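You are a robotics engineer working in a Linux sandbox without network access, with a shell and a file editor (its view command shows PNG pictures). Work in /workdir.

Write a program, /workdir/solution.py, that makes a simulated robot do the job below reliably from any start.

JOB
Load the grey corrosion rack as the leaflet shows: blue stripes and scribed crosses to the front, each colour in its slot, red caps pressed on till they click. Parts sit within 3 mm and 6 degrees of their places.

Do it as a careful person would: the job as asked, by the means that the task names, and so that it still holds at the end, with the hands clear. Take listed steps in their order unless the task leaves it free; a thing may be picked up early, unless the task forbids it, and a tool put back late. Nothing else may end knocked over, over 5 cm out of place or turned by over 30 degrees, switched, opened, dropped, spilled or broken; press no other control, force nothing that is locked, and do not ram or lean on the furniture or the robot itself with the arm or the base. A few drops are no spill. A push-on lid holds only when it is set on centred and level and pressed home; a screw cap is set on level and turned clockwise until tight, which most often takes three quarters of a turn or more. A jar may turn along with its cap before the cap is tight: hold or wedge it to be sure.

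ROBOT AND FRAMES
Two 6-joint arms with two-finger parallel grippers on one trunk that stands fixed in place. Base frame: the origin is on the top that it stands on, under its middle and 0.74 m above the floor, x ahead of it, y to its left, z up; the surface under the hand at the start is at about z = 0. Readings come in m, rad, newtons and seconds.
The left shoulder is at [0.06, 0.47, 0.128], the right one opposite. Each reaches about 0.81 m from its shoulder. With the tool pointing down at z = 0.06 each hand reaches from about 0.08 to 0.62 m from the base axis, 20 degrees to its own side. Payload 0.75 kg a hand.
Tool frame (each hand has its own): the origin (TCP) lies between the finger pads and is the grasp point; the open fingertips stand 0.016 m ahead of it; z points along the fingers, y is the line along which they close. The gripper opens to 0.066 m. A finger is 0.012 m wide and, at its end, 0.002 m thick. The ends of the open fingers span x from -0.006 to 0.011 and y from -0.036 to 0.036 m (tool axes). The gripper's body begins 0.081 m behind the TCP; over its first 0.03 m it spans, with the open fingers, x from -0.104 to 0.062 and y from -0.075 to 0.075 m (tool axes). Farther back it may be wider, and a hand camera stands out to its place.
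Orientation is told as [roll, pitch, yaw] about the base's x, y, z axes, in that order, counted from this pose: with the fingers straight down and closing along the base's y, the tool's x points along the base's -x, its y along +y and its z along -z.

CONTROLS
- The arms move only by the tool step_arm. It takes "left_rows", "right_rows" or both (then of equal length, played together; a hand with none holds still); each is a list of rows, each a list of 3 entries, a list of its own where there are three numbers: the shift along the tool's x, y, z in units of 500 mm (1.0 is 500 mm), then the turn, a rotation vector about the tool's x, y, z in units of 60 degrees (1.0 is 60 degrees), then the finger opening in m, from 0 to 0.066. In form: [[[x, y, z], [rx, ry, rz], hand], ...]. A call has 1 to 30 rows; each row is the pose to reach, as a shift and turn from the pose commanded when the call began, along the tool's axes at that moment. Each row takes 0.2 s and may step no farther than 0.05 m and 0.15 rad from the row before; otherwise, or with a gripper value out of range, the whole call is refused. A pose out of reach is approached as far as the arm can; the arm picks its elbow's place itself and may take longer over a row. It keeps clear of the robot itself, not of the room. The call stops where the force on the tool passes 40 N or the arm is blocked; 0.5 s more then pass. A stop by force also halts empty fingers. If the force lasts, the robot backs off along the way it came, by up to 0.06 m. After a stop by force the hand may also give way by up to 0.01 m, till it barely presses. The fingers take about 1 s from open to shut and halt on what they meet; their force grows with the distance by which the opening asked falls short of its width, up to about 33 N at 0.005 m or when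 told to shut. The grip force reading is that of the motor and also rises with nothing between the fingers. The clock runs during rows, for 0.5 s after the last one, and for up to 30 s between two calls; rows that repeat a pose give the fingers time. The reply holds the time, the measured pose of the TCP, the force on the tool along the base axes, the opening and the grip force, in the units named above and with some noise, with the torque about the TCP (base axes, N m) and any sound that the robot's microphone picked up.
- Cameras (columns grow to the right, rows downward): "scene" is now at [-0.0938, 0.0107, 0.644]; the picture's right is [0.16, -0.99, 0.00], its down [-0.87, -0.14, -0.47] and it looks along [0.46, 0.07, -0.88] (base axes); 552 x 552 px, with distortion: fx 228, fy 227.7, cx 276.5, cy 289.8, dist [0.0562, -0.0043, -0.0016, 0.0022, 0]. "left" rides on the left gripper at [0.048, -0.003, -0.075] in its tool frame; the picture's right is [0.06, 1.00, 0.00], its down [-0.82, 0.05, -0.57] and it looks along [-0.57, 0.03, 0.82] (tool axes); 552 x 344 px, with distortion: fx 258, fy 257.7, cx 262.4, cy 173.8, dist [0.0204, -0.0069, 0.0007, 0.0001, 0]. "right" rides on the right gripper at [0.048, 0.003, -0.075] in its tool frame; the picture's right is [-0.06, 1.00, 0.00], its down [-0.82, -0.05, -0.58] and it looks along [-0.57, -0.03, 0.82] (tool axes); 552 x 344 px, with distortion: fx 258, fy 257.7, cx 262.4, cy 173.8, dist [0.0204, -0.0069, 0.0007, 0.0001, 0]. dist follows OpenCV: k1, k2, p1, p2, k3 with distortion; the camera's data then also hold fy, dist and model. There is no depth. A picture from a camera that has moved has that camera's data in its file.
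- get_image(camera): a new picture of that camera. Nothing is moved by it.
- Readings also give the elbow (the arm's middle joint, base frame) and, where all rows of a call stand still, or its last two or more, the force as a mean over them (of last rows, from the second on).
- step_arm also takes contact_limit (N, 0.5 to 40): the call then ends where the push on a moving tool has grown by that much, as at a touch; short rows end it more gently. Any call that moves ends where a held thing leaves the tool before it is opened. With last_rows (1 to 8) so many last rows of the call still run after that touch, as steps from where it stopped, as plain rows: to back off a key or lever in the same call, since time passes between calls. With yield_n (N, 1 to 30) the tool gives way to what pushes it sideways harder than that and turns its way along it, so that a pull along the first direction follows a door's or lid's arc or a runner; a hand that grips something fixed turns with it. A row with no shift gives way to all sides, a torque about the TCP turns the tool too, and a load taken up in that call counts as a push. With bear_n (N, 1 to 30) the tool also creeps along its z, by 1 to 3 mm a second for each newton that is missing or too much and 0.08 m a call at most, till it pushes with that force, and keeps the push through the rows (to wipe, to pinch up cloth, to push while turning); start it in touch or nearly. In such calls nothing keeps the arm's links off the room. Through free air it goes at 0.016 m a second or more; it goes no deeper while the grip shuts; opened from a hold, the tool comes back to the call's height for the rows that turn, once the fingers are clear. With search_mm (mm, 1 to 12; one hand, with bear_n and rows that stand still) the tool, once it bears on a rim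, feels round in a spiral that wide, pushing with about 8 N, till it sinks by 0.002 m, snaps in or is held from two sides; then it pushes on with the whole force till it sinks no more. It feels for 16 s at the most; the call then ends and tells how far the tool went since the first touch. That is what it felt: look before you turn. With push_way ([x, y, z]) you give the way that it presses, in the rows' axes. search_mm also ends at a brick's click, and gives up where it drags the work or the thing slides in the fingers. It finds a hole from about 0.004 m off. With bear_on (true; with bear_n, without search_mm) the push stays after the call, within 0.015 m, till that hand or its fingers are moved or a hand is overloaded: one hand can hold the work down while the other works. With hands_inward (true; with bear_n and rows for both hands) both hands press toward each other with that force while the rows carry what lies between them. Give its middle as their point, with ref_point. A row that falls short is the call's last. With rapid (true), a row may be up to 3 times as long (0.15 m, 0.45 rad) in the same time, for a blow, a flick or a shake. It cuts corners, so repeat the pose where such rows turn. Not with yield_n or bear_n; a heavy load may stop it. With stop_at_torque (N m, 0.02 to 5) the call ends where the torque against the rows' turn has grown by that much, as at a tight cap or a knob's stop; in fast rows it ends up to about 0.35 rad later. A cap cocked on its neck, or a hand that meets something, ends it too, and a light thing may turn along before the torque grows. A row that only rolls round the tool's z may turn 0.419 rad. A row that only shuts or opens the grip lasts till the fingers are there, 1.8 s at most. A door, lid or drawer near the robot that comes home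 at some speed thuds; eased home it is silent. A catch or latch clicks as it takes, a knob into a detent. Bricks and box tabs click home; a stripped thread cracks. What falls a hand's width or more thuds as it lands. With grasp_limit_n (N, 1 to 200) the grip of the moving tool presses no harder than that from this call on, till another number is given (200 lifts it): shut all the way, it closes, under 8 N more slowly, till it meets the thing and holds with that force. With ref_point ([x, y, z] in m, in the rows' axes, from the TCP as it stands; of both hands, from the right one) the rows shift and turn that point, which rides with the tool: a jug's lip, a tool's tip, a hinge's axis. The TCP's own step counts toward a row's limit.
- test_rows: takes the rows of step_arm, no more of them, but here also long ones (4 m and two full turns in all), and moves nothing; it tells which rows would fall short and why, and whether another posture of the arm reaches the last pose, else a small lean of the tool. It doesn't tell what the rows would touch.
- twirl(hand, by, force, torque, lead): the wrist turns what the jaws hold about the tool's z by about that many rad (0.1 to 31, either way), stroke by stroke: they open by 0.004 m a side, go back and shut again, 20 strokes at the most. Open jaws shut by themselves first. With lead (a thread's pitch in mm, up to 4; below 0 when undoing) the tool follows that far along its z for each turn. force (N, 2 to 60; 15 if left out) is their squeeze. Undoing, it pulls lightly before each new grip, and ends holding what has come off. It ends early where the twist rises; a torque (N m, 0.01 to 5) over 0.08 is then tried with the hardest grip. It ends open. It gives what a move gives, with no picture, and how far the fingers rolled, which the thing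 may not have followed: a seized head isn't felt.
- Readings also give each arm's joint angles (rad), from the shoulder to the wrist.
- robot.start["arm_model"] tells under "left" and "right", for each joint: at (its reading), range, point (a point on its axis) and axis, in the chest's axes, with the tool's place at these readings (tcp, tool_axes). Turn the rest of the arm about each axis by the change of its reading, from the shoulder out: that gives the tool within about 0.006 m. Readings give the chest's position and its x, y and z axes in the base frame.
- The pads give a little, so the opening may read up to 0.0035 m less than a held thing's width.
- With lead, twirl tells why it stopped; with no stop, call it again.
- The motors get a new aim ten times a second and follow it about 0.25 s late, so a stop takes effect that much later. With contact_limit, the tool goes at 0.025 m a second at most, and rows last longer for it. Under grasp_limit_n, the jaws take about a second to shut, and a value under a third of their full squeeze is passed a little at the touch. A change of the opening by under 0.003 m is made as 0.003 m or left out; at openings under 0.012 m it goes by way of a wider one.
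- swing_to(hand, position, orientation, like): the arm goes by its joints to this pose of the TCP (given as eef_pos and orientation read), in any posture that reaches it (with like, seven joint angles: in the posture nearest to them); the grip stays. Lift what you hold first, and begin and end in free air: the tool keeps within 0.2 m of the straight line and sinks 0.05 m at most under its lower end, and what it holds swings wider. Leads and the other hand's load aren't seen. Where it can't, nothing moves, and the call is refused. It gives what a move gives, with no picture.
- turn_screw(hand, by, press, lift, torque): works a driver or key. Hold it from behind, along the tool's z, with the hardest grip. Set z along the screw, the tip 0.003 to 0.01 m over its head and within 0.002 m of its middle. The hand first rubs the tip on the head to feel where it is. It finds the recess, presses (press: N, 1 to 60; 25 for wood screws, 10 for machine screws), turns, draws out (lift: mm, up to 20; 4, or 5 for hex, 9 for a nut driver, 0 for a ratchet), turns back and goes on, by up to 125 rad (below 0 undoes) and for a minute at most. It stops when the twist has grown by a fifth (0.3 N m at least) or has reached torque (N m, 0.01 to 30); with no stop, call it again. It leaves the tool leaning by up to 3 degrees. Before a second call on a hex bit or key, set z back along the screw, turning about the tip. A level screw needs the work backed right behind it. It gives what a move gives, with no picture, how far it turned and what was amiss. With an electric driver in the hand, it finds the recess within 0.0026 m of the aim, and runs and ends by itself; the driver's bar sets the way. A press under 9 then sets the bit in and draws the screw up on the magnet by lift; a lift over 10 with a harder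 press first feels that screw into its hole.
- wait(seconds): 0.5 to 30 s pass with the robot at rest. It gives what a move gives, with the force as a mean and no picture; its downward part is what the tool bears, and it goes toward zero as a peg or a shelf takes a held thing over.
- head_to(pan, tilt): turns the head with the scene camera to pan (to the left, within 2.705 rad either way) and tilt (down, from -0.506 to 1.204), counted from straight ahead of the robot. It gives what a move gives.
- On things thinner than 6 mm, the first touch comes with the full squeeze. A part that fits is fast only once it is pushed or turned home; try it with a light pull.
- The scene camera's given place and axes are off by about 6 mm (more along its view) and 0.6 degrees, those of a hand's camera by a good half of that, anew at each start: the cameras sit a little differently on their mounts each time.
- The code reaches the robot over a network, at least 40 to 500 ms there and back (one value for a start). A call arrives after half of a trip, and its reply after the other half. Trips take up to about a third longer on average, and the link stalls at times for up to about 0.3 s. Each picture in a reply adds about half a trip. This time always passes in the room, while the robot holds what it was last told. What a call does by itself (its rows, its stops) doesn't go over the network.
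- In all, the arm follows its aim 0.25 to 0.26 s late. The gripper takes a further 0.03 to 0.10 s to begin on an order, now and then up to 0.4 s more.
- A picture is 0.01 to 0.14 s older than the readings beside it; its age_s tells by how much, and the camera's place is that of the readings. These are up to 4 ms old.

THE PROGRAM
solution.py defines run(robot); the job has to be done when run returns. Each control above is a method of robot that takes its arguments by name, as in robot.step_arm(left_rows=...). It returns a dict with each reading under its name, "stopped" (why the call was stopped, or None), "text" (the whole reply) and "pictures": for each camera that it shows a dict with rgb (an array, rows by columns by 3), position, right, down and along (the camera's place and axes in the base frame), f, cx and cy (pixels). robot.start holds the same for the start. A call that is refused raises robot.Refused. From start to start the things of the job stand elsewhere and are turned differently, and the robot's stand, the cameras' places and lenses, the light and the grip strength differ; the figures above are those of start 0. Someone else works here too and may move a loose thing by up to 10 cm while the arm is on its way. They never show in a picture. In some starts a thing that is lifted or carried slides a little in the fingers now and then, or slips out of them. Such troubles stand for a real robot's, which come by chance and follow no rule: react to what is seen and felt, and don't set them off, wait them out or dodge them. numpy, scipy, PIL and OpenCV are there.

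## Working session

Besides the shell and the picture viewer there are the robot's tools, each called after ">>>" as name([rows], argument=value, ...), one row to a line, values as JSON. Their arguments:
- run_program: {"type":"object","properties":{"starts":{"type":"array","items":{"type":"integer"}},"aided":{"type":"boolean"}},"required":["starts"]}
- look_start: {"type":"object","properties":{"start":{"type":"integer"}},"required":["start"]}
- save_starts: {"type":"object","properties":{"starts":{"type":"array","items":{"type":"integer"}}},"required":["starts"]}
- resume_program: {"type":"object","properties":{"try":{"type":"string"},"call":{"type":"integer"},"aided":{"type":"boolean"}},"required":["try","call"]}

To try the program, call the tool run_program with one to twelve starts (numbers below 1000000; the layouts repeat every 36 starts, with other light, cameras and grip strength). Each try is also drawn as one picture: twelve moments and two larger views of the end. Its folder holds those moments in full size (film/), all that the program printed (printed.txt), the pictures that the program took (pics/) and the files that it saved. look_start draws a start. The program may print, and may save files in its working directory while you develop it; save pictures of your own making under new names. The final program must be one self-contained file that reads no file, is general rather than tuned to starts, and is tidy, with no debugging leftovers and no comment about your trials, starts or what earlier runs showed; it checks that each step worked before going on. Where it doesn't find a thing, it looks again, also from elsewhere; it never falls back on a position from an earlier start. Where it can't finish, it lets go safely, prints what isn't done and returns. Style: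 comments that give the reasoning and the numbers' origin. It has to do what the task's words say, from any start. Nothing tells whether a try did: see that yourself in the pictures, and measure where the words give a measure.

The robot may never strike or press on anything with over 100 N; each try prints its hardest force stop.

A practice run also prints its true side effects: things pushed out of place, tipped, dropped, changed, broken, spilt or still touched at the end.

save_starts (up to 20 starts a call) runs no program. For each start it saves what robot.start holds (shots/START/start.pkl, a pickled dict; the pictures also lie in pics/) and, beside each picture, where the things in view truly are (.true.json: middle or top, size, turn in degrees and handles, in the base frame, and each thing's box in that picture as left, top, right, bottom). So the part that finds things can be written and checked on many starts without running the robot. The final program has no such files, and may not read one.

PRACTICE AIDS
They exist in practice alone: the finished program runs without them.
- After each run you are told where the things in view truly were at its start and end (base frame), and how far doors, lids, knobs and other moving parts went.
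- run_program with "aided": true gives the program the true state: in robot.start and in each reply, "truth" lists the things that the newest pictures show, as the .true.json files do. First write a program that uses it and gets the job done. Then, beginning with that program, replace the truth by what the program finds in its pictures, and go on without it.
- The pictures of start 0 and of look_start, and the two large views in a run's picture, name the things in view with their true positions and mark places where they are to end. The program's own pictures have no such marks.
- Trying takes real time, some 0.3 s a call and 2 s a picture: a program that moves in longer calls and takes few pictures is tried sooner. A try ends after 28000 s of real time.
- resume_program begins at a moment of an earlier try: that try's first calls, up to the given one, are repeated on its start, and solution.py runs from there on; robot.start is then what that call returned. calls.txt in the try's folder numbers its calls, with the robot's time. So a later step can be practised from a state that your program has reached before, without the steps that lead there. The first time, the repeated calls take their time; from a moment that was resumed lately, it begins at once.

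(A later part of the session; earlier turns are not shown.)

```bash
cd /workdir && cat src/p1_geometry.py src/p2_arm.py
```

```text
from collections import Counter, namedtuple
from copy import copy
from itertools import product

import cv2
import numpy as np
from scipy.spatial.transform import Rotation

MM = 0.001
DEG = np.pi / 180
UP = np.array([0.0, 0.0, 1.0])


class Trouble(Exception):
    """A step did not come out as intended; whoever catches this decides what to try next."""


# ----------------------------------------------------------------------------------------------
# Poses (4 x 4 matrices)
# ----------------------------------------------------------------------------------------------

def rot_x(a):
    c, s = np.cos(a), np.sin(a)
    return np.array([[1, 0, 0], [0, c, -s], [0, s, c]])


def rot_y(a):
    c, s = np.cos(a), np.sin(a)
    return np.array([[c, 0, s], [0, 1, 0], [-s, 0, c]])


def rot_z(a):
    c, s = np.cos(a), np.sin(a)
    return np.array([[c, -s, 0], [s, c, 0], [0, 0, 1]])


def rot_of(vector):
    return cv2.Rodrigues(np.array(vector, float))[0]


def vector_of(R):
    return Rotation.from_matrix(R).as_rotvec()


def pose(R=np.eye(3), p=(0, 0, 0)):
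    T = np.eye(4)
    T[:3, :3], T[:3, 3] = R, p
    return T


def at(x=0.0, y=0.0, z=0.0, yaw=0.0):
    return pose(rot_z(yaw), (x, y, z))


def inv(T):
    return pose(T[:3, :3].T, -T[:3, :3].T @ T[:3, 3])


def apply(T, points):
    return np.asarray(points) @ T[:3, :3].T + T[:3, 3]


def shifted(T, step):
    """T moved by a step that is given in the base frame."""
    return pose(T[:3, :3], T[:3, 3] + step)


def nudged(T, x):
    """T moved by x = (shift, rotation vector), both in T's own axes."""
    return T @ pose(rot_of(x[3:6]), x[:3])


def difference(A, B):
    """The x for which nudged(A, x) is B."""
    E = inv(A) @ B
    return np.r_[E[:3, 3], vector_of(E[:3, :3])]


def yaw_of(T):
    return np.arctan2(-T[0, 1], T[1, 1])


def heading(v):
    return np.arctan2(v[1], v[0])


def unit(v):
    return np.asarray(v) / (np.linalg.norm(v) + 1e-12)


def angle(u, v):
    return np.arccos(np.clip(unit(u) @ unit(v), -1, 1))


# ----------------------------------------------------------------------------------------------
# The arms' kinematics. Lengths and ranges are those of robot.start["arm_model"]. Of the seven
# joint readings the third never moves; the signs below make both arms follow the same formulas.
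# ----------------------------------------------------------------------------------------------

SIDE = {"left": 1, "right": -1}
JOINT_SIGN = {"left": np.array([-1, 1, 1, -1, 1, -1]), "right": np.ones(6)}
JOINT_LOW = np.array([-3.054, -1.815, 0.035, -3.054, -1.833, -3.054])
JOINT_HIGH = np.array([3.054, 1.222, 3.107, 3.054, 2.199, 3.054])
UPPER_ARM = np.array([0.06, 0.0, 0.3])
FOREARM, WRIST_TO_TCP = 0.3, 0.1998
FINGERS_DOWN = np.diag([-1.0, 1.0, -1.0])


def shoulder(hand):
    return np.array([0.06, 0.47 * SIDE[hand], 0.128])


def chain(hand, q):
    """The TCP's pose, and a point and the axis of each joint."""
    base = shoulder(hand)
    R1 = rot_z(q[0])
    R2 = R1 @ rot_y(q[1])
    R3 = R2 @ rot_y(q[2])
    R5 = R3 @ rot_z(q[3]) @ rot_y(q[4])
    elbow = base + R2 @ UPPER_ARM
    wrist = elbow + R3[:, 2] * FOREARM
    tcp = pose(R5 @ rot_z(q[5]), wrist + R5[:, 2] * WRIST_TO_TCP)
    return (tcp, np.array([base, base, elbow, wrist, wrist, wrist]),
            np.array([UP, R2[:, 1], R3[:, 1], R3[:, 2], R5[:, 1], R5[:, 2]]))


def forward(hand, q):
    return chain(hand, q)[0]


def jacobian(hand, q):
    tcp, points, axes = chain(hand, q)
    return np.vstack([np.cross(axes, tcp[:3, 3] - points).T, axes.T])


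def postures(hand, T):
    """The two elbow-up joint sets (wrist bent either way) that reach T, limits not checked."""
    wrist = T[:3, 3] - T[:3, 2] * WRIST_TO_TCP - shoulder(hand)
    out, upper = np.hypot(wrist[0], wrist[1]), np.linalg.norm(UPPER_ARM)
    cosine = (wrist @ wrist - upper ** 2 - FOREARM ** 2) / (2 * upper * FOREARM)
    if abs(cosine) > 1:
        return []
    bend, crank = np.arccos(cosine), np.arctan2(UPPER_ARM[0], UPPER_ARM[2])
    q1 = np.arctan2(wrist[1], wrist[0])
    q2 = (np.arctan2(out, wrist[2]) - crank
          - np.arctan2(FOREARM * np.sin(bend), upper + FOREARM * cosine))
    M = (rot_z(q1) @ rot_y(q2 + bend + crank)).T @ T[:3, :3]
    return [np.array([q1, q2, bend + crank, np.arctan2(s * M[1, 2], s * M[0, 2]),
                      s * np.arccos(np.clip(M[2, 2], -1, 1)),
                      np.arctan2(s * M[2, 1], -s * M[2, 0])]) for s in (1, -1)]


def tool_pose(p, yaw=0.0, tilt=0.0, spin=0.0):
    """Fingers down, then tilted to point towards the direction yaw, then spun about themselves."""
    return pose(rot_z(yaw) @ rot_y(-tilt) @ FINGERS_DOWN @ rot_z(spin), p)


def gravity_torque(hand, q, load=0.0):
    """Torque on each joint from a load (kg) and the links (masses published for this arm type)."""
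    tcp, points, axes = chain(hand, q)
    base, elbow, wrist = points[0], points[2], points[3]
    links = [(0.79, base + 0.68 * (elbow - base)), (0.32, elbow + 0.35 * (wrist - elbow)),
             (0.41, elbow + 0.84 * (wrist - elbow)), (0.115, wrist + 0.047 * tcp[:3, 2]),
             (0.85, wrist + 0.125 * tcp[:3, 2] - 0.017 * tcp[:3, 0]), (load, tcp[:3, 3])]
    torque = np.zeros(6)
    for n, (mass, centre) in enumerate(links, 2):
        lever = centre - points[:n]
        torque[:n] += 9.81 * mass * (lever[:, 0] * axes[:n, 1] - lever[:, 1] * axes[:n, 0])
    return torque
from p1_geometry import *


# ----------------------------------------------------------------------------------------------
# Moving one arm precisely in spite of its soft joints
# ----------------------------------------------------------------------------------------------

# Each joint behaves like a spring with dry friction: it rests below its aim in proportion to the
# gravity torque, and trails it by a fixed band in the direction in which it last turned. The
# figures (rad per N m, rad) come from comparing aims with joint readings.
SAG = np.array([0, 2.25, 1.7, 0, 4, 0]) * 1e-3
BAND = np.array([2, 4, 6.5, 3, 3.5, 3]) * 1e-3
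BAND_PER_TORQUE = np.array([0, 1.1, 0, 0, 0, 0]) * 1e-3
STIFFNESS = np.array([43, 265, 227, 10.45, 37.1, 10.4])       # N m per rad
WIDE_OPEN = 0.066


class Arm:
    def __init__(self, robot, hand):
        self.robot, self.hand = robot, hand
        # Calibration: joint offsets, joint flex per N m, camera mount error, shift of the base.
        self.errors = np.zeros(21)
        self.held, self.load, self.release, self.clicked = None, 0.0, WIDE_OPEN, False
        self.read(robot.start)
        self.aim, self.opening, self.anchored = self.q.copy(), WIDE_OPEN, False

    def read(self, reply):
        """Take in the readings. The TCP's pose has more digits than the joints, so use both."""
        get = lambda name: np.array(reply[f"{self.hand}_{name}"], float)
        q = get("joint angles")[[0, 1, 3, 4, 5, 6]] * JOINT_SIGN[self.hand]
        R = Rotation.from_euler("xyz", get("orientation")).as_matrix() @ FINGERS_DOWN
        T = forward(self.hand, q)
        weight = 1 / np.repeat([1e-4, 4e-4], 3)
        miss = np.r_[get("eef_pos") - T[:3, 3], vector_of(R @ T[:3, :3].T)] * weight
        J = jacobian(self.hand, q) * weight[:, None]
        self.q = q + np.linalg.solve(J.T @ J + np.eye(6) / 5e-4 ** 2, J.T @ miss)
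        self.T, self.gap, self.reply = self.true_pose(self.q), float(get("opening")), reply
        self.clicked |= any(word in str(reply.get("heard")) for word in ("snap", "click"))

    def true_pose(self, q, errors=None):
        """Where the TCP truly is at these joint readings."""
        e = self.errors if errors is None else errors
        flex = e[6:12] * gravity_torque(self.hand, q, self.load)
        return shifted(forward(self.hand, q + e[:6] + flex), e[18:21])

    def solutions(self, T, margin=0.08):
        """Joint readings at which the TCP truly is at T."""
        e = self.errors
        found = [q - e[:6] for q in postures(self.hand, shifted(T, -e[18:21]))]
        return [q - e[6:12] * gravity_torque(self.hand, q, self.load) for q in found
                if np.all(q > JOINT_LOW + margin) and np.all(q < JOINT_HIGH - margin)]

    def solve(self, T, near):
        found = [q for q in self.solutions(T, 0.02) if np.abs(q - near).max() < 1.0]
        if not found:
            raise Trouble(f"the {self.hand} arm cannot reach that far")
        return min(found, key=lambda q: np.abs(q - near).sum())

    def lag(self, q):
        """Where the joints rest relative to their aim, and the friction band round that."""
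        torque = gravity_torque(self.hand, q)
        extra = (gravity_torque(self.hand, q, self.load) - torque) / STIFFNESS
        return SAG * torque + extra, BAND + BAND_PER_TORQUE * np.abs(torque)

    def take(self, reply, aim):
        self.read(reply)
        self.aim, self.anchored = aim, not reply["stopped"]
        if reply["stopped"]:
            self.aim = self.q - self.lag(self.q)[0]
            raise Trouble(f"the {self.hand} arm was stopped: {reply['stopped']}")

    def send(self, aims, opening=None, **options):
        """Take the motors through the given aims, one a row."""
        self.opening = self.opening if opening is None else opening
        for k in range(0, len(aims), 30):
            start, part = forward(self.hand, self.aim), aims[k:k + 30]
            steps = [difference(start, forward(self.hand, q)) for q in part]
            rows = [[list(x[:3] / 0.5), list(x[3:] / (60 * DEG)), float(self.opening)] for x in steps]
            self.take(self.robot.step_arm(**{self.hand + "_rows": rows}, **options), part[-1])

    def follow(self, path, rest=True, **options):
        """Lead each joint along the path by its friction band. To rest, the aims then go back to
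        the middle of the bands, where the joints do not creep on."""
        before, lead, aims = self.q, np.zeros(6), []
        for q in path:
            sag, band = self.lag(q)
            lead, before = np.clip(lead + (q - before) / 0.0015, -1, 1), q
            aims.append(q - sag + band * lead)
        self.send(aims + [aims[-1], aims[-1], path[-1] - sag] * rest, **options)

    def line(self, T, step=0.012, point=(0, 0, 0), **options):
        """Straight to T, in steps of at most `step` a row that shorten towards the end.
        Shoulder and elbow jump rather than turn by less than 3 or 4 mrad; so they then stay as
        they are, and the wrist brings `point` (tool axes) over its place instead."""
        x = difference(self.T, T)
        rows = int(max(np.linalg.norm(x[:3]) / step, np.linalg.norm(x[3:]) / 0.08) * 1.4) + 1
        path = [self.q]
        for s in np.arange(1, rows + 1) / rows:
            path.append(self.solve(nudged(self.T, x * (1 - (1 - s) ** 1.4)), path[-1]))
        path = np.array(path[1:])
        still = np.abs(path - self.q).max(0) < (0, 0.003, 0.004, 0, 0, 0)
        if still.any():
            J = jacobian(self.hand, self.q)
            J[:3] += np.cross(J[3:].T, self.T[:3, :3] @ point).T
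            J /= np.array([0.3 * MM, 0.3 * MM, 2 * MM, 0.01, 0.01, 0.01])[:, None]
            left_out = (path - self.q)[:, still]
            path[:, ~still] += np.linalg.lstsq(J[:, ~still], J[:, still] @ left_out.T, rcond=0.01)[0].T
            path[:, still] -= left_out
        self.follow(path, **options)

    def settle(self, T, points, tolerance, slack):
        """Go to T, and again till these points (tool axes) are over their places. A height that
        is within the slack is kept, so that the coarse shoulder need not move once more."""
        rise = 0.0
        for attempt in range(5):
            self.line(shifted(T, UP * rise), point=np.mean(points, 0))
            miss = apply(self.T, points) - apply(T, points)
            level = abs(miss[:, 2].mean()) < slack
            if level and np.hypot(*miss.T[:2]).max() < tolerance * (1 + attempt / 4):
                break
            rise = miss[:, 2].mean() * level

    def glide(self, corners):
        """Through free air, straight in joint space from each of the postures to the next."""
        path = [self.q]
        for a, b in zip([self.q] + corners, corners):
            poses = [forward(self.hand, q) for q in np.linspace(a, b, 6)]
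            steps = np.array([difference(*pair) for pair in zip(poses, poses[1:])]).reshape(-1, 2, 3)
            # A row may go 0.05 m and 0.15 rad; the lead over friction takes up some of that.
            rows = int(5 * (np.linalg.norm(steps, axis=2) / (0.038, 0.125)).max()) + 1
            shares = (np.arange(rows + 1) + 0.5) / rows if rows > 2 else np.arange(1, rows + 1) / rows
            path += [a + (b - a) * share for share in shares.clip(0, 1)]
        self.follow(path[1:], rest=False)
        if np.linalg.norm(self.T[:3, 3] - self.true_pose(path[-1])[:3, 3]) > 0.008:
            self.anchor(self.solve(self.true_pose(path[-1]), self.q))

    def anchor(self, q):
        """Rows count from the pose last commanded, which is unknown at the start and after a stop.
        A swing to a posture close by makes it known."""
        aim = q - self.lag(q)[0]
        T = forward(self.hand, aim)
        self.take(self.robot.swing_to(
            hand=self.hand, position=list(T[:3, 3]),
            orientation=list(Rotation.from_matrix(T[:3, :3] @ FINGERS_DOWN).as_euler("xyz")),
            like=list(np.insert(aim * JOINT_SIGN[self.hand], 2, 0.0))), aim)

    def fingers(self, opening, **options):
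        self.send([self.aim] * 2, opening, **options)

    def grips(self, width):
        """The pads give, so the opening reads about 1 mm less than the width of what they hold."""
        return abs(self.gap + 0.7 * MM - width) < 2.5 * MM and self.gap > 0.5 * MM

    def relax(self):
        """Aim at where the arm is, so that it neither presses nor springs when it lets go."""
        self.send([self.q - self.lag(self.q)[0]])
```

```bash
cd /workdir && cat src/p5_find.py src/p6_plan.py
```

```text
from p4_vision import *


# ----------------------------------------------------------------------------------------------
# Finding things in one picture
# ----------------------------------------------------------------------------------------------

TABLE_LOW, TABLE_HIGH = np.array([-0.1, -0.7]), np.array([0.85, 0.7])     # the part that is searched
ON_LEVEL = (0.02, 0.02, 0.3 * MM, 0.002, 0.002, 0.3)       # free to slide and turn, but resting


def on_table(points):
    return ((points[..., :2] > TABLE_LOW) & (points[..., :2] < TABLE_HIGH)).all(-1)


def support(things, point):
    """The flat thing under this point (None for the table), and the height of its top."""
    for thing in things:
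        top = {RACK: RACK_TOP, TRAY: TRAY_TOP}.get(thing.kind)
        if top and np.all(np.abs(apply(inv(thing.T), point)[:2]) < thing.shape.boxes[0][1, :2]):
            return thing, top * MM
    return None, 0.0


def group_of(thing, things):
    """The thing, with those that sit in it so snugly that their edges show its place too."""
    snug = {STAND: PANEL, RACK: BAR}.get(thing.kind)
    return [thing] + [t for t in things if t.carrier is thing and t.seat and t.kind is snug]


def blobs(view, mask, kind):
    """Middles of the patches in the mask that could be a thing of this kind, largest first."""
    joined = cv2.morphologyEx((mask & view.free).astype(np.uint8), cv2.MORPH_CLOSE, np.ones((3, 3)))
    _, _, stats, centres = cv2.connectedComponentsWithStats(joined)
    height = apply(kind.rests[0], kind.shape.middle)[2]
    sides = np.sort(np.ptp(kind.shape.corners, axis=0))
    found = []
    for area, uv in zip(stats[1:, cv2.CC_STAT_AREA], centres[1:]):
        point = view.on_level(uv, height)[0]
        scale = view.focal[0] / ((point - view.eye) @ view.T[:3, 2])
        if on_table(point) and 0.08 < area / (sides[1] * sides[2] * scale ** 2) < 5:
            found.append((area, tuple(uv)))
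    return [np.array(uv) for _, uv in sorted(found, reverse=True)]


def coverage(view, thing, others):
    """How much of the thing's outline in the picture is filled with its colour."""
    if thing.colour is None:
        return 0.5
    points = np.vstack([apply(thing.T, hull.mean(0) + share * (hull - hull.mean(0)))
                        for hull in thing.shape.hulls for share in (0.2, 0.45, 0.7)])
    shown = view.sees(view.project(points))
    for other in others + view.limbs:
        if other is not thing and other is not thing.carrier:
            back = inv(other.T)
            shown &= ~other.shape.hides(apply(back, points), apply(back, view.eye))
    return view.lookup(view.colours[thing.colour], view.project(points))[shown].sum() / (shown.sum() + 1)


def plausibility(view, thing, others):
    """Less than 1 if little of the thing shows, or if it would be stuck in another."""
    edges = len(thing.shape.edges(apply(inv(thing.T), view.eye))[0])
    skin = apply(thing.T, thing.kind.skin)
    stuck = any(other.shape.distance(apply(inv(other.T), skin)).min() < -4 * MM - other.doubt / 2
                for other in others if other.carrier is not thing)
    return min(1, len(view.edges_of(thing, others)[0]) / (0.3 * edges)) * (0.4 if stuck else 1)


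def recognise(view, thing, things, uv, reach):
    """Try each way in which the thing can rest near this pixel; keep the best, return its score."""
    kind, group = thing.kind, group_of(thing, things)
    others = [t for t in things if t is not thing]
    step, results = (10 if kind.shape.radius > 0.1 else 20) * DEG, []
    for rest in kind.rests:
        middle = apply(rest, kind.shape.middle)
        carrier, level = support(others, view.on_level(uv, middle[2] + 0.01)[0])
        if kind in (RACK, TRAY, STAND, LEAFLET):
            carrier, level = None, 0.0
        point = view.on_level(uv, middle[2] + level)[0]
        upright, trials = kind.turned and abs(rest[2, 2]) > 0.9, []
        for yaw in [0] if upright else np.arange(-kind.swivel * DEG, kind.swivel * DEG, step):
            thing.put(at(*point, yaw) @ at(*-middle) @ rest, carrier)
            trials.append((search(view, group, others, reach), thing.T))
        for _, T in sorted(trials, key=lambda trial: -trial[0])[:4]:
            thing.put(T, carrier)
            search(view, group, others, reach / 3, [0] if upright else np.linspace(-step, step, 5) / 2)
            score = fit([view], group, others, at(*thing.middle), ON_LEVEL)[0] / 2
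            score = (score + view.best_shift(group, others, 1)[0]) * plausibility(view, thing, others)
            # From afar, a standing funnel looks much like one that lies a little farther off.
            results.append((score * (1.15 if upright and kind is FUNNEL else 1), thing.T, carrier))
    score, T, carrier = max(results, key=lambda result: result[0])
    thing.put(T, carrier)
    return score


def discover(view, thing, things, tries=3):
    """Look for the thing at the largest patches of its colour, with all that could be taken for it
    blanked out. Returns a score, pose and carrier for each patch, the best first."""
    alike = {CAP: (FUNNEL, PANEL), BAR: (TRAY,), PANEL: (CAP, FUNNEL, STAND)}.get(thing.kind, ())
    others = [t for t in things if t is not thing and t.carrier is not thing]
    known = [t for t in others if t.kind in (thing.kind, LEAFLET, *alike)]
    if thing.colour:
        mask = view.colours["bright" if thing.kind is BAR else thing.colour] > (0.3 if thing.kind is CAP else 0.5)
    else:
        mask = view.unexplained(others)
    mask &= ~view.covered_by(known + [Thing(MOUNTS, STANDING)], 2)
    view, results = view.without(known), []
    for uv in blobs(view, mask, thing.kind)[:tries]:
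        score = recognise(view, thing, things, uv, max(0.6 * thing.shape.radius, 0.012))
        results.append((score, thing.T, thing.carrier))
    return sorted(results, key=lambda result: -result[0])


def sample(view, image, thing, points, others):
    """Mean of the image at those points of the thing (mm) that show; nan if too few do."""
    points = apply(thing.T, np.array(points) * MM)
    uv = view.project(points)
    shown = view.sees(uv)
    for other in others:
        back = inv(other.T)
        shown &= ~other.shape.hides(apply(back, points), apply(back, view.eye))
    return view.lookup(image, uv)[shown].mean(0) if shown.mean() > 0.3 else np.nan


def read_stripe(view, bar, others):
    """Turn the bar's frame so that the blue stripe is at its front. The stripe is 1.5 mm thick
    and reaches the top, so from behind it still shows as a blue line."""
    blue = cv2.dilate(view.colours["blue"], np.ones((3, 3)))
    front, back = (np.nanmax([0] + [sample(view, blue, bar, [(x, y, z) for y in range(-100, 101, 5)], others)
                                    for z in (13, 22)]) for x in (-16, 16))
    if back > front:
        bar.T = bar.T @ at(0.8 * MM, yaw=np.pi)
    return abs(front - back) > 0.15


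def read_panel(view, panel, others):
    """Read the panel's colour, and turn its frame so that the cross is at its front. The cross
    spans 36 mm about a point 45 mm up; it is the only thing on a panel that has much blue in it."""
    x = np.sign(apply(inv(panel.T), view.eye)[0])
    plain = [(x, y, z) for y, z in product((-4, 0, 4), (60, 65, 70))]
    plain += [(x, y, z) for y, z in product((-20, -16, 16, 20), (42, 45, 48))]
    cross = [(x, s * d, 45 + d) for s, d in product((1, -1), range(-14, 15, 2))]
    shares = [sample(view, view.colours[name], panel, plain, others) for name in PANEL_COLOURS]
    blue = cv2.dilate(view.rgb[..., 2], np.ones((3, 3)))
    contrast = sample(view, blue, panel, cross, others) / sample(view, blue, panel, plain, others)
    face_on = abs(unit(view.eye - panel.middle) @ panel.T[:3, 0])
    if not (np.max(shares) > 0.4 and contrast > 0 and face_on > 0.25):
        return False
    panel.colour = PANEL_COLOURS[np.argmax(shares)]
    if (contrast > 1.25) != (x < 0):
        panel.T = panel.T @ at(yaw=np.pi)
    return True
from p5_find import *


# ----------------------------------------------------------------------------------------------
# Planning: grasps, postures and ways that keep clear of everything
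# ----------------------------------------------------------------------------------------------

# Least room kept round the fingers and round the rest of the arm in slow, straight moves, and
# round everything on the way between places. The arm follows a straight line to about 1.5 mm.
FINGER_ROOM, BODY_ROOM, TRAVEL_ROOM = 1.5 * MM, 4 * MM, 18 * MM
APPROACH = 0.06         # the open hand comes and goes this far along its own axis
HOVER = 0.022           # a part is measured this far above the mouth of its seat
CEILING = 0.36          # high enough to carry anything over the loaded rack
CAMERA = np.array([0.048, 0, -0.075])
SIGHT = np.array([-np.sin(20 * DEG), 0, np.cos(20 * DEG)])     # the fingers hide least this way

# How a kind is held: its width, the squeeze (N), its mass (kg), the points of it that may lie
# between the pads (y, z), how far beyond the TCP, the hand's slant against its axis (degrees),
# and the room on each side of it for the open fingers. Earlier choices are preferred.
Grip = namedtuple("Grip", "width force mass points depths slants plays")
GRIPS = {
    ROD: Grip(12, 25, 0.03, [(0, 64), (0, 52)], [4, 12], [0, 15, 30, 45, 60, 75, 90], [9, 4]),
    CAP: Grip(15, 16, 0.0, [(0, 11)], [7, 10, 13], [0, 15, 30, 45, 60, 75, 90], [7, 3.5]),
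    TUBE: Grip(24, 20, 0.02, [(0, 80), (0, 60)], [4, 8], [0, 15, 30, 45, 60, 75, 90], [9, 4]),
    FUNNEL: Grip(54, 12, 0.0, [(0, 67)], [2], [0, 15, 30, 45, 60, 75], [6]),
    BAR: Grip(31, 33, 0.17, [(0, 13), (30, 13), (-30, 13)], [6, 10], [0, 10, 20, 30, 40, 48], [9, 4]),
    PANEL: Grip(2, 33, 0.02, [(0, 62), (12, 62), (-12, 62)], [4, 10], [0, 10, 20, 30, 40, 50], [13, 7]),
}

Grasp = namedtuple("Grasp", "cost local opening")           # local: the thing in the tool frame
Station = namedtuple("Station", "cost q place")             # where the fingers close or open
Plan = namedtuple("Plan", "cost arm thing grasp pick seat put")


class Room:
    """The things as obstacles, as they stand at this moment."""

    def __init__(self, things, floor=0.0):
        self.things, self.floor = things, floor
        self.backs = [inv(thing.T) for thing in things]
        corners = [apply(thing.T, thing.shape.corners) for thing in things]
        self.low = np.array([c.min(0) - thing.doubt for c, thing in zip(corners, things)])
        self.high = np.array([c.max(0) + thing.doubt for c, thing in zip(corners, things)])

    def gap(self, points, most):
        """The least distance of the points from anything, if under `most`."""
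        least = min(most, points[:, 2].min() - self.floor)
        low, high = self.low - most, self.high + most
        for k in np.flatnonzero(((low < points.max(0)) & (high > points.min(0))).all(1)):
            near, thing = points[((points > low[k]) & (points < high[k])).all(1)], self.things[k]
            if len(near):
                least = min(least, thing.shape.distance(apply(self.backs[k], near)).min() - thing.doubt)
        return least

    def spare(self, arm, q, opening, most, held=None):
        """How much more than the least room the arm has at q; below 0 if too little."""
        parts = arm_parts(arm, q, opening)[:4]
        if held:
            parts.append((held.kind, parts[2][1] @ held.local))
        for (kind, T), room in zip(parts, (FINGER_ROOM, FINGER_ROOM, BODY_ROOM, BODY_ROOM, 0)):
            most = self.gap(apply(T, kind.skin), most + room) - room
            if most < 0:
                break
        return most

    def free(self, arm, q):
        return self.spare(arm, q, arm.gap, TRAVEL_ROOM, arm.held) > TRAVEL_ROOM - 1e-6

    def allows(self, arm, a, b):
        """Is the straight way in joint space free? It is tried about every 4 cm."""
        count = int(np.abs(b - a) @ (0.6, 0.6, 0.45, 0.2, 0.25, 0.15) / 0.04) + 3
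        return all(self.free(arm, q) for q in np.linspace(a, b, count)[1:-1])

    def hidden(self, points, eye):
        return np.any([thing.shape.hides(apply(back, points), apply(back, eye))
                       for thing, back in zip(self.things, self.backs)], 0)


def strain(q):
    """Cost of a posture: a stretched or folded elbow and a straight wrist make fine moves hard."""
    if q[2] < 0.55 or abs(q[4]) < 0.2:
        return np.inf
    over = np.array([(1.0 - q[2]) / 0.3, (q[2] - 2.6) / 0.15, (0.45 - abs(q[4])) / 0.15,
                     (q[4] - 2.0) / 0.15]).clip(0)
    return over @ over + 0.15 * q[3] ** 2 + 0.05 * q[5] ** 2 + 1.0 * (q[4] < 0)


def step_up(arm, q, drift=(0, 0, 0)):
    """The posture one rung above q, drawn in where the arm would be stretched, or None."""
    T = shifted(arm.true_pose(q), UP * 0.025 + drift)
    wrist = apply(T, (0, 0, -WRIST_TO_TCP)) - shoulder(arm.hand)
    beyond = np.hypot(*wrist[:2]) - np.sqrt(max(0.592 ** 2 - wrist[2] ** 2, 0))
    T = shifted(T, -np.clip(beyond, 0, 0.03) * unit(wrist * (1, 1, 0)))
    return next((n for n in arm.solutions(T, 0.03) if np.abs(n - q).max() < 0.5 and abs(n[4]) > 0.12), None)


def ladder(arm, q, room=None):
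    """Postures that lead up from q, edging away from what is in the way. They may start in a
    tight place, but do not make it tighter."""
    spare = lambda n: room.spare(arm, n, arm.gap, TRAVEL_ROOM, arm.held) if room else TRAVEL_ROOM
    rungs, spares = [q], [spare(q)]
    while arm.true_pose(rungs[-1])[2, 3] < CEILING:
        options = []
        for drift in [np.zeros(3)] + [rot_z(a * DEG)[:, 0] * 0.02 for a in range(0, 360, 45)]:
            n = step_up(arm, rungs[-1], drift)
            if n is not None:
                options.append((min(spare(n), spare((n + rungs[-1]) / 2) + 4 * MM) - 0.1 * np.linalg.norm(drift), n))
                if not drift.any() and options[0][0] >= min(TRAVEL_ROOM - 1e-6, spares[-1] - 0.5 * MM):
                    break
        if not options or max(o[0] for o in options) < min(spares[0], 2 * MM) - 3 * MM:
            break
        rungs.append(max(options, key=lambda option: option[0])[1])
        spares.append(spare(rungs[-1]))
    return rungs


def crossing(arm, start, goal, room):
    """Postures that lead up from the start, across as low as is free, and down to the goal. An
    empty hand crosses above the loose parts if it can, in case one of them has been moved."""
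    ladders = [ladder(arm, q, room) for q in (start, goal)]
    above = copy(room)
    for above.floor in [room.floor] if arm.held else [max(room.floor, 0.07), room.floor]:
        ends = [[rungs[:k + 1] for k, q in enumerate(rungs) if above.free(arm, q)] for rungs in ladders]
        for up, down in sorted(product(*ends), key=lambda pair: len(pair[0]) + len(pair[1])):
            if above.allows(arm, up[-1], down[-1]):
                return up[1:] + down[::-1]
    return None


def escapes(arm, room):
    """Short straight moves that give a hand in a tight place more room, as postures."""
    now = room.spare(arm, arm.q, arm.gap, TRAVEL_ROOM, arm.held)
    for way in (-arm.T[:3, 2], unit(UP - arm.T[:3, 2]), UP, unit(shoulder(arm.hand) + UP * 0.3 - arm.T[:3, 3])):
        path = [arm.q]
        for distance in (0.01, 0.02, 0.035, 0.05, 0.07):
            path += [q for q in arm.solutions(shifted(arm.T, way * distance), 0.03)
                     if np.abs(q - path[-1]).max() < 0.5][:1]
        spare = [room.spare(arm, q, arm.gap, TRAVEL_ROOM, arm.held) for q in path[1:]]
        if len(spare) == 5 and min(spare) > min(now, 0) - 1 * MM and spare[-1] > now:
            yield path[1:]


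def route(arm, goal, room):
    """A free way to the goal; if need be, the hand turns at a place high before its shoulder."""
    corners = crossing(arm, arm.q, goal, room)
    for turn in (0.4, -0.2, 0.9):
        if corners is None:
            way = -turn * SIDE[arm.hand]
            via = arm.solutions(tool_pose(apply(at(*shoulder(arm.hand), way), (0.3, 0, 0.22)), way, 0.6))[0]
            first = crossing(arm, arm.q, np.r_[via[:5], arm.q[5]], room)
            second = first and crossing(arm, np.r_[via[:5], goal[5]], goal, room)
            if second and room.allows(arm, first[-1], np.r_[via[:5], goal[5]]):
                corners = first + [np.r_[via[:5], goal[5]]] + second
    return corners


def viewpoints(arm, point, distances, tilts, spins=(0,)):
    """Postures from which the hand's camera looks at the point, each with the camera's place."""
    ahead = heading(point - shoulder(arm.hand))
    for distance, tilt, turn, spin in product(distances, tilts, range(-180, 180, 30), spins):
        R = tool_pose(point, ahead + turn * DEG, tilt * DEG, spin * DEG)[:3, :3]
        eye = point - distance * R @ SIGHT
        for q in arm.solutions(pose(R, eye - R @ CAMERA)):
            if strain(q) < 2 and q[4] > 0 and abs(q[3]) < 1.6:
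                yield q, eye


def grasps(thing):
    """All ways to hold the thing, with a cost for slant and for the later choices."""
    grip, found = GRIPS[thing.kind], []
    numbered = map(enumerate, (grip.points, grip.depths, grip.plays))
    for ((a, (y, z)), (b, depth), (c, play)), slant, spin in product(product(*numbered), grip.slants, (0, np.pi)):
        for yaw in [0] if thing.kind.turned else [np.pi / 2, -np.pi / 2][:1 + (slant > 0)]:
            tool = tool_pose((0, y * MM, z * MM), yaw, slant * DEG, spin)
            found.append(Grasp((slant / 40) ** 2 + 0.4 * (spin * slant > 0) + 1.5 * (a > 0) + 0.4 * b + 1.0 * c,
                               at(PAD_MIDDLE_X, 0, depth * MM) @ inv(tool), (grip.width + 2 * play) * MM))
    return found


def turns(kind, base, place):
    """The place, with a round thing turned in all ways that leave the fingers closing level."""
    if not kind.turned:
        return [place]
    upright = abs((base @ place.local)[2, 2]) > 0.9
    return [place._replace(local=place.local @ at(yaw=a * DEG)) for a in range(0, 360, 15 if upright else 180)]


def way_out(T, depth):
    """The direction in which a thing at T comes free."""
    return T[:3, 2] if depth else UP


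def stations(arm, grasp, base, places):
    found, back = [], inv(grasp.local)
    for place in places:
        tool = base @ place.local @ back
        if tool[2, 2] < 0.1:
            found += [Station(strain(q) + place.cost, q, place) for q in arm.solutions(tool)]
    return sorted((s for s in found if s.cost < np.inf), key=lambda s: s.cost)


def tightness(arm, grasp, base, station, room):
    """Cost for the lack of room at a station and on the straight ways into and out of it."""
    T = base @ station.place.local
    tool, spare = T @ inv(grasp.local), 8 * MM
    out = way_out(T, station.place.depth) * (station.place.depth + HOVER)
    for step, shares in ((-APPROACH * tool[:3, 2], (0, 0.15, 0.35, 0.65, 1)), (out, (0.3, 0.65, 1))):
        q = station.q
        for share in shares:
            found = [n for n in arm.solutions(shifted(tool, share * step), 0.05)
                     if np.abs(n - q).max() < 0.6 and n[2] > 0.45 and abs(n[4]) > 0.15]
            if not found:
                return np.inf
            q = found[0]
            spare = room.spare(arm, q, grasp.opening, spare)
            if spare < 0:
                return np.inf
    return 2.5 * (1 - spare / (8 * MM)) ** 2


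def best_station(arm, grasp, base, options, room, limit):
    best = None
    for station in options:
        if station.cost >= limit:
            break
        cost = station.cost + tightness(arm, grasp, base, station, room)
        if cost < limit:
            best, limit = station._replace(cost=cost), cost
    return best


def plan_move(arms, thing, seat, obstacles, limit, source=None):
    """The cheapest way under `limit` to bring the thing to the seat, or None. It is taken from the
    seat `source` if that is given, else from where it is, which may be in a hand."""
    room = Room([t for t in obstacles if t is not thing])
    holder = None if source else next((arm for arm in arms if arm.held is thing), None)
    start = source.pose() if source else thing.T
    depth = (source or thing.seat).home.depth if source or thing.seat else 0.0
    here = turns(thing.kind, start, Place(STANDING, depth))
    base = seat.pose(STANDING)
    there = [place for entry in seat.entries for place in turns(thing.kind, base, entry)]
    choices = [Grasp(0.0, thing.local, holder.release)] if holder else grasps(thing)
    best = None
    for grasp, arm in product(sorted(choices, key=lambda g: g.cost), [holder] if holder else arms):
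        if grasp.cost >= limit:
            break
        grasp = grasp._replace(cost=grasp.cost + sum(
            2.0 for a, local in thing.failures if a is arm and np.allclose(local, grasp.local, atol=0.05)))
        ends = [(base, there)] + [(start, here)] * (not holder)
        options = []
        for T, places in ends:
            options.append(stations(arm, grasp, T, places))
            if not options[-1]:
                break
        if not options[-1] or not fits_hand(thing, grasp):
            continue
        cost, chosen = grasp.cost + sum(o[0].cost for o in options), []
        for (T, _), option in zip(ends, options):
            cost -= option[0].cost
            chosen.append(best_station(arm, grasp, T, option, room, limit - cost))
            if not chosen[-1]:
                break
            cost += chosen[-1].cost
        else:
            best, limit = Plan(cost, arm, thing, grasp, None if holder else chosen[1], seat, chosen[0]), cost
    return best


def fits_hand(thing, grasp):
    return thing.shape.distance(apply(inv(grasp.local), HAND.skin)).min() > BODY_ROOM
```

```bash
cd /workdir && cat src/p7_bench.py
```

```text
from p6_plan import *


# ----------------------------------------------------------------------------------------------
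# The bench: what is known of it, and how the robot looks at it and moves over it
# ----------------------------------------------------------------------------------------------

FOUND = 0.45            # share of a model's edge points that must lie on edges in the picture
SURE = 0.65             # score of recognise(): true finds reach 0.8 to 2, chance ones about 0.4
SCENE_DOUBT = 8 * MM    # the scene camera has 3 mm a pixel, and is corrected on the rack alone
TALLEST = 0.12          # a tube in the tray
# Expected size of the errors of an arm: joint offsets, flex, camera mount, base.
ERROR_SPREAD = np.r_[[0.03] * 6, np.array([1, 1, 2, 10, 10, 1]) * 1e-3, [3 * MM] * 3, [0.006] * 3, [1 * MM] * 3]


def spread(shift, turn):
    return np.r_[np.broadcast_to(shift, 3) * MM, np.broadcast_to(turn, 3) * DEG]


class Bench:
    def __init__(self, robot):
        self.robot = robot
        self.arms = [Arm(robot, hand) for hand in SIDE]
        self.things, self.mounts = [], Thing(MOUNTS, STANDING)
        self.lost = []          # things that are not where they were thought to be
        self.missing = []       # and those that could not be found again
        self.floor = TALLEST    # while some thing's place is unknown, the hands keep above this
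        self.scene_error = np.zeros(6)
        self.table_colour = {}
        self.sources = []       # the seats in which the parts come

    def all(self, kind):
        return [thing for thing in self.things if thing.kind is kind]

    def other(self, arm):
        return self.arms[arm is self.arms[0]]

    def resting(self):
        return [t for t in self.things if not isinstance(t.carrier, Arm)]

    def obstacles(self):
        return self.resting() + [self.mounts]

    # ---- moving ------------------------------------------------------------------------------

    def room(self, arm, *others):
        """What the arm has to keep clear of, with the other arm also in these postures."""
        other = self.other(arm)
        limbs = [part for q in (other.q, *others) for part in body(other, q)]
        return Room(self.obstacles() + limbs + [other.held] * bool(other.held), self.floor)

    def travel(self, arm, goal):
        if np.abs(goal - arm.q).max() < 0.02:
            return
        room = self.room(arm)
        corners = route(arm, goal, room)
        if corners is None:
            arm.follow(next(escapes(arm, room), [arm.q]), rest=False)
            corners = route(arm, goal, room)
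        if corners is None:
            raise Trouble(f"the {arm.hand} arm has no free way")
        arm.glide(corners)

    def park(self, *arms):
        """Out of the scene camera's view of the things, and above them all."""
        for arm in arms or sorted(self.arms, key=lambda a: -a.T[1, 3] * SIDE[a.hand]):
            self.travel(arm, arm.solutions(tool_pose((0.25, 0.55 * SIDE[arm.hand], 0.28)))[0])

    def face(self, arm, points, distances, elevation, way=None, busy=(), stay=0.0):
        """Bring the hand's camera to where it sees the points, looking down at about that angle
        and towards the heading `way`. The other arm is going to be in the postures `busy`."""
        other = self.other(arm)
        middle, room = points.mean(0), self.room(arm, *ladder(other, other.q)[::-3], *busy)
        sight = Room([t for t in self.obstacles() if t.kind is not MOUNTS]
                     + [part for q in busy[-1:] or [None] for part in body(other, q)])
        options = [(strain(q) + 0.3 * np.abs(q - arm.q).sum(), q, eye)
                   for q, eye in viewpoints(arm, middle, distances, range(-10, 50, 12), (0, 60, -60))]
        eye = apply(arm.T, CAMERA)
        if stay and angle(middle - eye, arm.T[:3, :3] @ SIGHT) < 0.25 and np.linalg.norm(middle - eye) < 1.2 * max(distances):
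            options.append((-stay, arm.q, eye))
        ranked = []
        for cost, q, eye in options:
            cost += ((np.pi / 2 - angle(eye - middle, UP) - elevation * DEG) / 0.25) ** 2
            cost += 10 * np.linalg.norm(eye - middle)
            if way is not None:
                cost += 6 * (1 - np.cos(heading(middle - eye) - way))
            ranked.append((cost, q, eye))
        best, limit = None, np.inf
        for cost, q, eye in sorted(ranked, key=lambda option: option[0]):
            if cost >= limit:
                break
            if room.spare(arm, q, arm.gap, TRAVEL_ROOM + 5 * MM, arm.held) > TRAVEL_ROOM:
                cost += 10 * sight.hidden(points, eye).mean()
                best, limit = (q, cost) if cost < limit else (best, limit)
        if best is not None:
            self.travel(arm, best)
        return best is not None

    # ---- pictures ----------------------------------------------------------------------------

    def view(self, arm=None):
        """A picture from the arm's camera, or the scene camera, with the camera's true place."""
        name = arm.hand if arm else "scene"
        view = View(self.robot.get_image(camera=name)["pictures"][name])
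        limbs = [part for other in self.arms if other is not arm for part in body(other)]
        if arm:
            view.mount = inv(forward(arm.hand, arm.q)) @ view.T
            view.T = nudged(arm.T @ view.mount, arm.errors[12:18])
            view.mask_fingers(arm.T, arm.gap, 2)
            view.limbs = limbs
        else:
            view.T = nudged(view.T, self.scene_error)
            view.free = ~view.covered_by(limbs, 4)
        uv = np.mgrid[0:view.width:8, 0:view.height:8].reshape(2, -1).T
        x, y, _ = view.on_level(uv, 0).T
        bare = (view.sees(uv) & (0.1 < x) & (x < 0.7) & (np.abs(y) < 0.5)
                & ~view.lookup(view.covered_by(self.things + limbs, 6), uv))
        if bare.sum() > 60 or name not in self.table_colour:
            self.table_colour[name] = np.median(view.lookup(view.rgb, uv[bare] if bare.any() else uv), 0)
        view.set_colours(self.table_colour[name])
        return view

    def align(self, view, base, spread):
        """Correct the camera's place so that the base shows where it is known to be."""
        T = base.T
        fit([view], group_of(base, self.things), self.things, view.T, spread, (2, 1.5, 1.5))
        view.T = T @ inv(base.T) @ view.T
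        base.T = T

    def confirm(self, views, thing, reach):
        """Find a resting thing within reach of where it is thought to be, or leave it there.
        Returns whether it was found, or None if too little of it would show."""
        group, start = group_of(thing, self.things), thing.T
        shown = [sum(len(view.edges_of(t, self.things)[0]) for t in group) for view in views]
        view = views[np.argmax(shown)]
        if max(shown) < min(40, len(thing.shape.points) / 2):
            return None
        if reach > 3 * MM:
            swivel = np.clip(reach / thing.shape.radius, 0, 0.3)
            round_thing = thing.kind.turned and abs(start[2, 2]) > 0.9
            search(view, group, self.things, reach, [0] if round_thing else np.linspace(-swivel, swivel, 7))
        share = fit(views, group, self.things, at(*thing.middle), ON_LEVEL)[0]
        if share < FOUND or thing.kind in (CAP, FUNNEL, PANEL) and coverage(view, thing, self.things) < 0.25:
            thing.T = start
            return False
        thing.doubt = 0.005 * np.linalg.norm(thing.middle - view.eye)
        return True

    # ---- calibration -------------------------------------------------------------------------

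    def calibration_postures(self, arm, count):
        """Views of the rack, each chosen to tell the most that the earlier ones have not told."""
        room, options = self.room(arm), []
        for q, _ in viewpoints(arm, self.rack.middle, (0.27, 0.33), (-20, 0, 20, 40), (0, 70, -70, 130, -130)):
            if room.spare(arm, q, WIDE_OPEN, 0.04) > 0.025:
                camera = lambda e: nudged(arm.true_pose(q, e) @ at(*CAMERA), e[12:18])
                rack = lambda e: camera(e * 0) @ inv(camera(e)) @ self.rack.T
                J = np.array([difference(self.rack.T, rack(e)) for e in np.diag(ERROR_SPREAD) * 1e-3]) * 1e3
                J /= spread(0.5, 0.15)
                options.append((q, J @ J.T))
        known, chosen = np.eye(len(ERROR_SPREAD)), []
        while options and len(chosen) < count:
            q, gain = options.pop(np.argmax([np.linalg.slogdet(known + gain)[1] for _, gain in options]))
            known += gain
            chosen.append(q)
        return sorted(chosen, key=lambda q: q[5])

    def adjust(self, sightings, start):
        """The arms' errors and the rack's place that explain all sightings of the rack best
        (Gauss-Newton in units of the expected sizes; a sighting that is far out counts less)."""
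        def unpack(x):
            return (start @ at(x[0] * 0.03, x[1] * 0.03, 0, x[2] * 0.05),
                    dict(zip(self.arms, x[3:].reshape(2, -1) * ERROR_SPREAD)))

        def misses(x):
            rack, errors = unpack(x)
            return np.concatenate([
                weight @ difference(nudged(arm.true_pose(q, errors[arm]) @ mount, errors[arm][12:18]) @ seen, rack)
                for arm, q, mount, seen, weight in sightings])

        x, trust = np.zeros(3 + 2 * len(ERROR_SPREAD)), 1.0
        for _ in range(4):
            miss = misses(x)
            J = np.array([misses(x + step) - miss for step in np.eye(len(x)) * 1e-4]).T / 1e-4
            step = np.linalg.solve((J.T * trust) @ J + np.eye(len(x)), -(J.T * trust) @ miss - x)
            x += step
            trust = np.repeat(1 / (1 + ((miss + J @ step).reshape(-1, 6) ** 2).mean(1) / 4), 6)
        self.rack.T, errors = unpack(x)
        for arm in self.arms:
            arm.errors = errors[arm]
            arm.read(arm.reply)
        return misses(x).reshape(-1, 6)

    def sighting(self, arm, q, view):
        """The rack's pose in the camera's frame, and the weights for it, or None."""
        rack, expected = self.rack, self.rack.T
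        view.T = nudged(arm.true_pose(q) @ view.mount, arm.errors[12:18])
        for yaw in (0, 4, -4, 8, -8):
            search(view, [rack], self.things, 0.06, np.array([yaw - 1, yaw + 1]) * DEG)
            share, information = fit([view], [rack], self.things, rack.T, spread(15, 4), (12, 9, 6, 4, 3, 2, 1.5, 1.5))
            seen, rack.T = inv(view.T) @ rack.T, expected
            if share > 0.65:
                # The model of the arm is itself good to about 0.25 mm and 0.06 degrees.
                error = np.linalg.inv(information + np.eye(6)) + np.diag(spread(0.25, 0.06) ** 2)
                return arm, q, view.mount, seen, np.linalg.cholesky(np.linalg.inv(error)).T
        return None

    def calibrate(self):
        """The joints read up to 3 degrees off, but in a way that a few constants describe. These
        follow from looking at the rack in several postures."""
        start, sightings = self.rack.T, []
        for arm in self.arms:
            pending, count = [], len(sightings)
            for q in self.calibration_postures(arm, 7):
                corners = route(arm, q, self.room(arm))
                if corners:
                    arm.glide(corners)
                    arm.relax()
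                    pending.append((arm.q, self.view(arm)))
            # Each sighting makes the others easier to find, so those that fail get a second turn.
            for _ in range(2):
                for q, view in list(pending):
                    found = self.sighting(arm, q, view)
                    if found:
                        sightings.append(found)
                        pending = [entry for entry in pending if entry[1] is not view]
                        if len(sightings) - count in (1, 3):
                            self.adjust(sightings, start)
            if len(sightings) - count < 4:
                raise Trouble(f"the {arm.hand} camera saw too little of the rack")
            self.adjust(sightings, start)
            self.park(arm)
        self.rack.doubt = 1 * MM

    # ---- finding everything ------------------------------------------------------------------

    def add(self, kind, seat=None):
        thing = Thing(kind, STANDING)
        if seat:
            thing.put(seat.pose(), seat.carrier, seat)
            self.sources.append(seat)
        thing.doubt = SCENE_DOUBT
        self.things.append(thing)
        return thing

    def pick_out(self, view, thing):
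        """Find the thing in a scene picture; if it does not show clearly, it counts as lost."""
        score, T, carrier = (discover(view, thing, self.things) or [(0, STANDING, None)])[0]
        thing.put(T, carrier)
        if score < SURE:
            self.lose(thing)
        return score

    def find_rack(self, view):
        self.rack = self.add(RACK)
        if self.pick_out(view, self.rack) < SURE:
            raise Trouble("the rack is not to be seen")
        # The leaflet stands behind the rack; its middle is about 0.27 m back and 0.14 m up.
        leaflet = self.add(LEAFLET)
        recognise(view, leaflet, self.things, view.project(apply(self.rack.T, (0.27, 0, 0.14)))[0], 0.16)
        self.rack.doubt = leaflet.doubt = 0.02

    def find_parts(self, view):
        self.tray = self.add(TRAY)
        for kind, spots, rim in ((ROD, TRAY_RODS, 27.4), (TUBE, TRAY_TUBES, 24.6)):
            for xy in spots:
                self.add(kind, socket(kind, self.tray, xy, TRAY_TOP, rim))
        scores = [self.pick_out(view, self.tray)]
        self.stand = self.add(STAND)
        for xy in product(STAND_ROWS, SLOT_Y):
            self.add(PANEL, socket(PANEL, self.stand, xy, 13, 30))
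        scores.append(self.pick_out(view, self.stand))
        for kind in (BAR, BAR, FUNNEL, FUNNEL, CAP, CAP):
            scores.append(self.pick_out(view, self.add(kind)))
        return scores

    def survey(self):
        for arm in self.arms:
            arm.anchor(arm.q)
        self.park()
        self.robot.head_to(pan=0.0, tilt=1.0)
        self.robot.wait(seconds=0.5)
        view = self.view()
        self.find_rack(view)
        seen, nominal = inv(view.T) @ self.rack.T, view.T
        self.calibrate()
        # Correct the scene camera by where the rack truly is (its errors: 6 mm and 0.6 degrees).
        true, self.rack.T = self.rack.T, view.T @ seen
        fit([view], [self.rack], self.things, view.T, spread(8, 0.8), (6, 4, 3, 2, 1.5, 1.5), true)
        view.T, self.rack.T = true @ inv(self.rack.T) @ view.T, true
        self.scene_error = difference(nominal, view.T)
        leaflet = self.all(LEAFLET)[0]
        if self.confirm([view], leaflet, 0.03):
            leaflet.doubt = SCENE_DOUBT
        self.find_parts(view)
        self.floor = 0.0
        if self.lost:
            self.relocate()

    # ---- close looks -------------------------------------------------------------------------

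    def update(self, view):
        """Improve the places of all things that show well in a close picture and need it."""
        for thing in self.resting():
            doubt = 0.005 * np.linalg.norm(thing.middle - view.eye)
            inside = view.sees(view.project(apply(thing.T, thing.shape.corners))).mean()
            if doubt < min(0.7 * thing.doubt, 2 * MM) and inside > 0.6 and thing.kind not in (PANEL, LEAFLET):
                self.recheck(view, thing)

    def recheck(self, view, thing):
        """Confirm a thing, and read from the picture what the scene camera could not tell."""
        reach = 2 * thing.doubt + 3 * MM
        if not thing.seat and (thing.kind is CAP or len(thing.kind.rests) > 1 and thing.doubt > SCENE_DOUBT):
            before = thing.T, thing.carrier
            if recognise(view, thing, self.things, view.project(thing.middle)[0], reach) < SURE:
                thing.put(*before)
                return False
        elif thing.seat:
            reach = 4 * MM
        if not self.confirm([view], thing, reach):
            return False
        if thing.kind is BAR and not read_stripe(view, thing, self.things):
            thing.doubt = 3 * MM
            return False
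        panels = [t for t in group_of(thing, self.things) if t.kind is PANEL]
        for panel in panels:
            panel.doubt = thing.doubt
        if not all([read_panel(view, p, self.things) for p in panels if p.colour == "panel" or not p.seat]):
            thing.doubt = 3 * MM
            return False
        return True

    def nearest_arm(self, point):
        return min(self.arms, key=lambda arm: np.linalg.norm(point - shoulder(arm.hand)) + 9 * bool(arm.held))

    def inspect(self, thing):
        """Look at the thing closely, from several sides if need be."""
        arm = self.nearest_arm(thing.middle)
        first = heading(thing.T[:3, 0] if thing.kind is STAND else thing.middle - shoulder(arm.hand))
        distance = 0.17 + 0.6 * thing.shape.radius
        tops = apply(thing.T, thing.shape.corners)
        for turn in (0, 1, -1):
            if not self.face(arm, tops + UP * (tops[:, 2].max() - tops[:, 2:] + 2 * MM), (distance, distance + 0.05),
                             50 if thing.kind is STAND else 60, first + turn):
                continue
            view = self.view(arm)
            found = self.recheck(view, thing)
            self.update(view)
            if found:
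                return True
        return False

    # ---- things that were moved or dropped ---------------------------------------------------

    def lose(self, thing):
        if thing not in self.lost:
            self.lost.append(thing)

    def stayed(self, view, thing):
        """Does the scene picture allow that the thing is still in its place?"""
        T, doubt = thing.T, thing.doubt
        found = self.confirm([view], thing, 0)
        near = np.abs(apply(T, thing.shape.corners) - apply(thing.T, thing.shape.corners)).max() < SCENE_DOUBT
        thing.T, thing.doubt = T, doubt
        return found is None or found and near

    def relocate(self):
        """Look over the whole bench, then closely at each place where a lost thing may be."""
        self.floor = TALLEST
        self.park()
        view = self.view()
        for thing in self.resting():
            if not thing.seat and thing.kind is not LEAFLET and not self.stayed(view, thing):
                self.lose(thing)
        # Large things first: what stands on one has gone along with it.
        for thing in sorted(self.lost, key=lambda t: -t.shape.radius):
            dropped = thing not in self.things
            self.things += [thing] * dropped
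            if not self.track_down(view, thing, dropped):
                self.things = [t for t in self.things if thing not in (t, t.carrier)]
                self.missing.append(thing)
            self.lost.remove(thing)
        self.floor = 0.0

    def track_down(self, scene, thing, dropped):
        if not dropped and self.stayed(scene, thing) and self.inspect(thing):
            return True
        middle = thing.middle
        guesses = discover(scene, thing, self.things, 5)
        if thing.kind in (RACK, TRAY, STAND):
            score = recognise(scene, thing, self.things, scene.project(middle)[0], 0.12)
            guesses.append((score, thing.T, None))
        if self.try_guesses(thing, guesses):
            return True
        for step in [(0, 0), (0.1, 0), (-0.1, 0), (0, 0.13), (0, -0.13), (-0.1, 0.13), (-0.1, -0.13)]:
            spot = np.r_[middle[:2] + step, 0.03]
            arm = self.nearest_arm(spot)
            if self.face(arm, spot[None], (0.26, 0.32), 65):
                if self.try_guesses(thing, discover(self.view(arm), thing, self.things, 5)):
                    return True
        return False

    def try_guesses(self, thing, guesses):
        for score, T, carrier in sorted(guesses, key=lambda guess: -guess[0])[:3]:
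            thing.put(T, carrier)
            thing.doubt = 1.5 * SCENE_DOUBT
            if score > 0.7 * SURE and self.inspect(thing):
                return True
        return False
```

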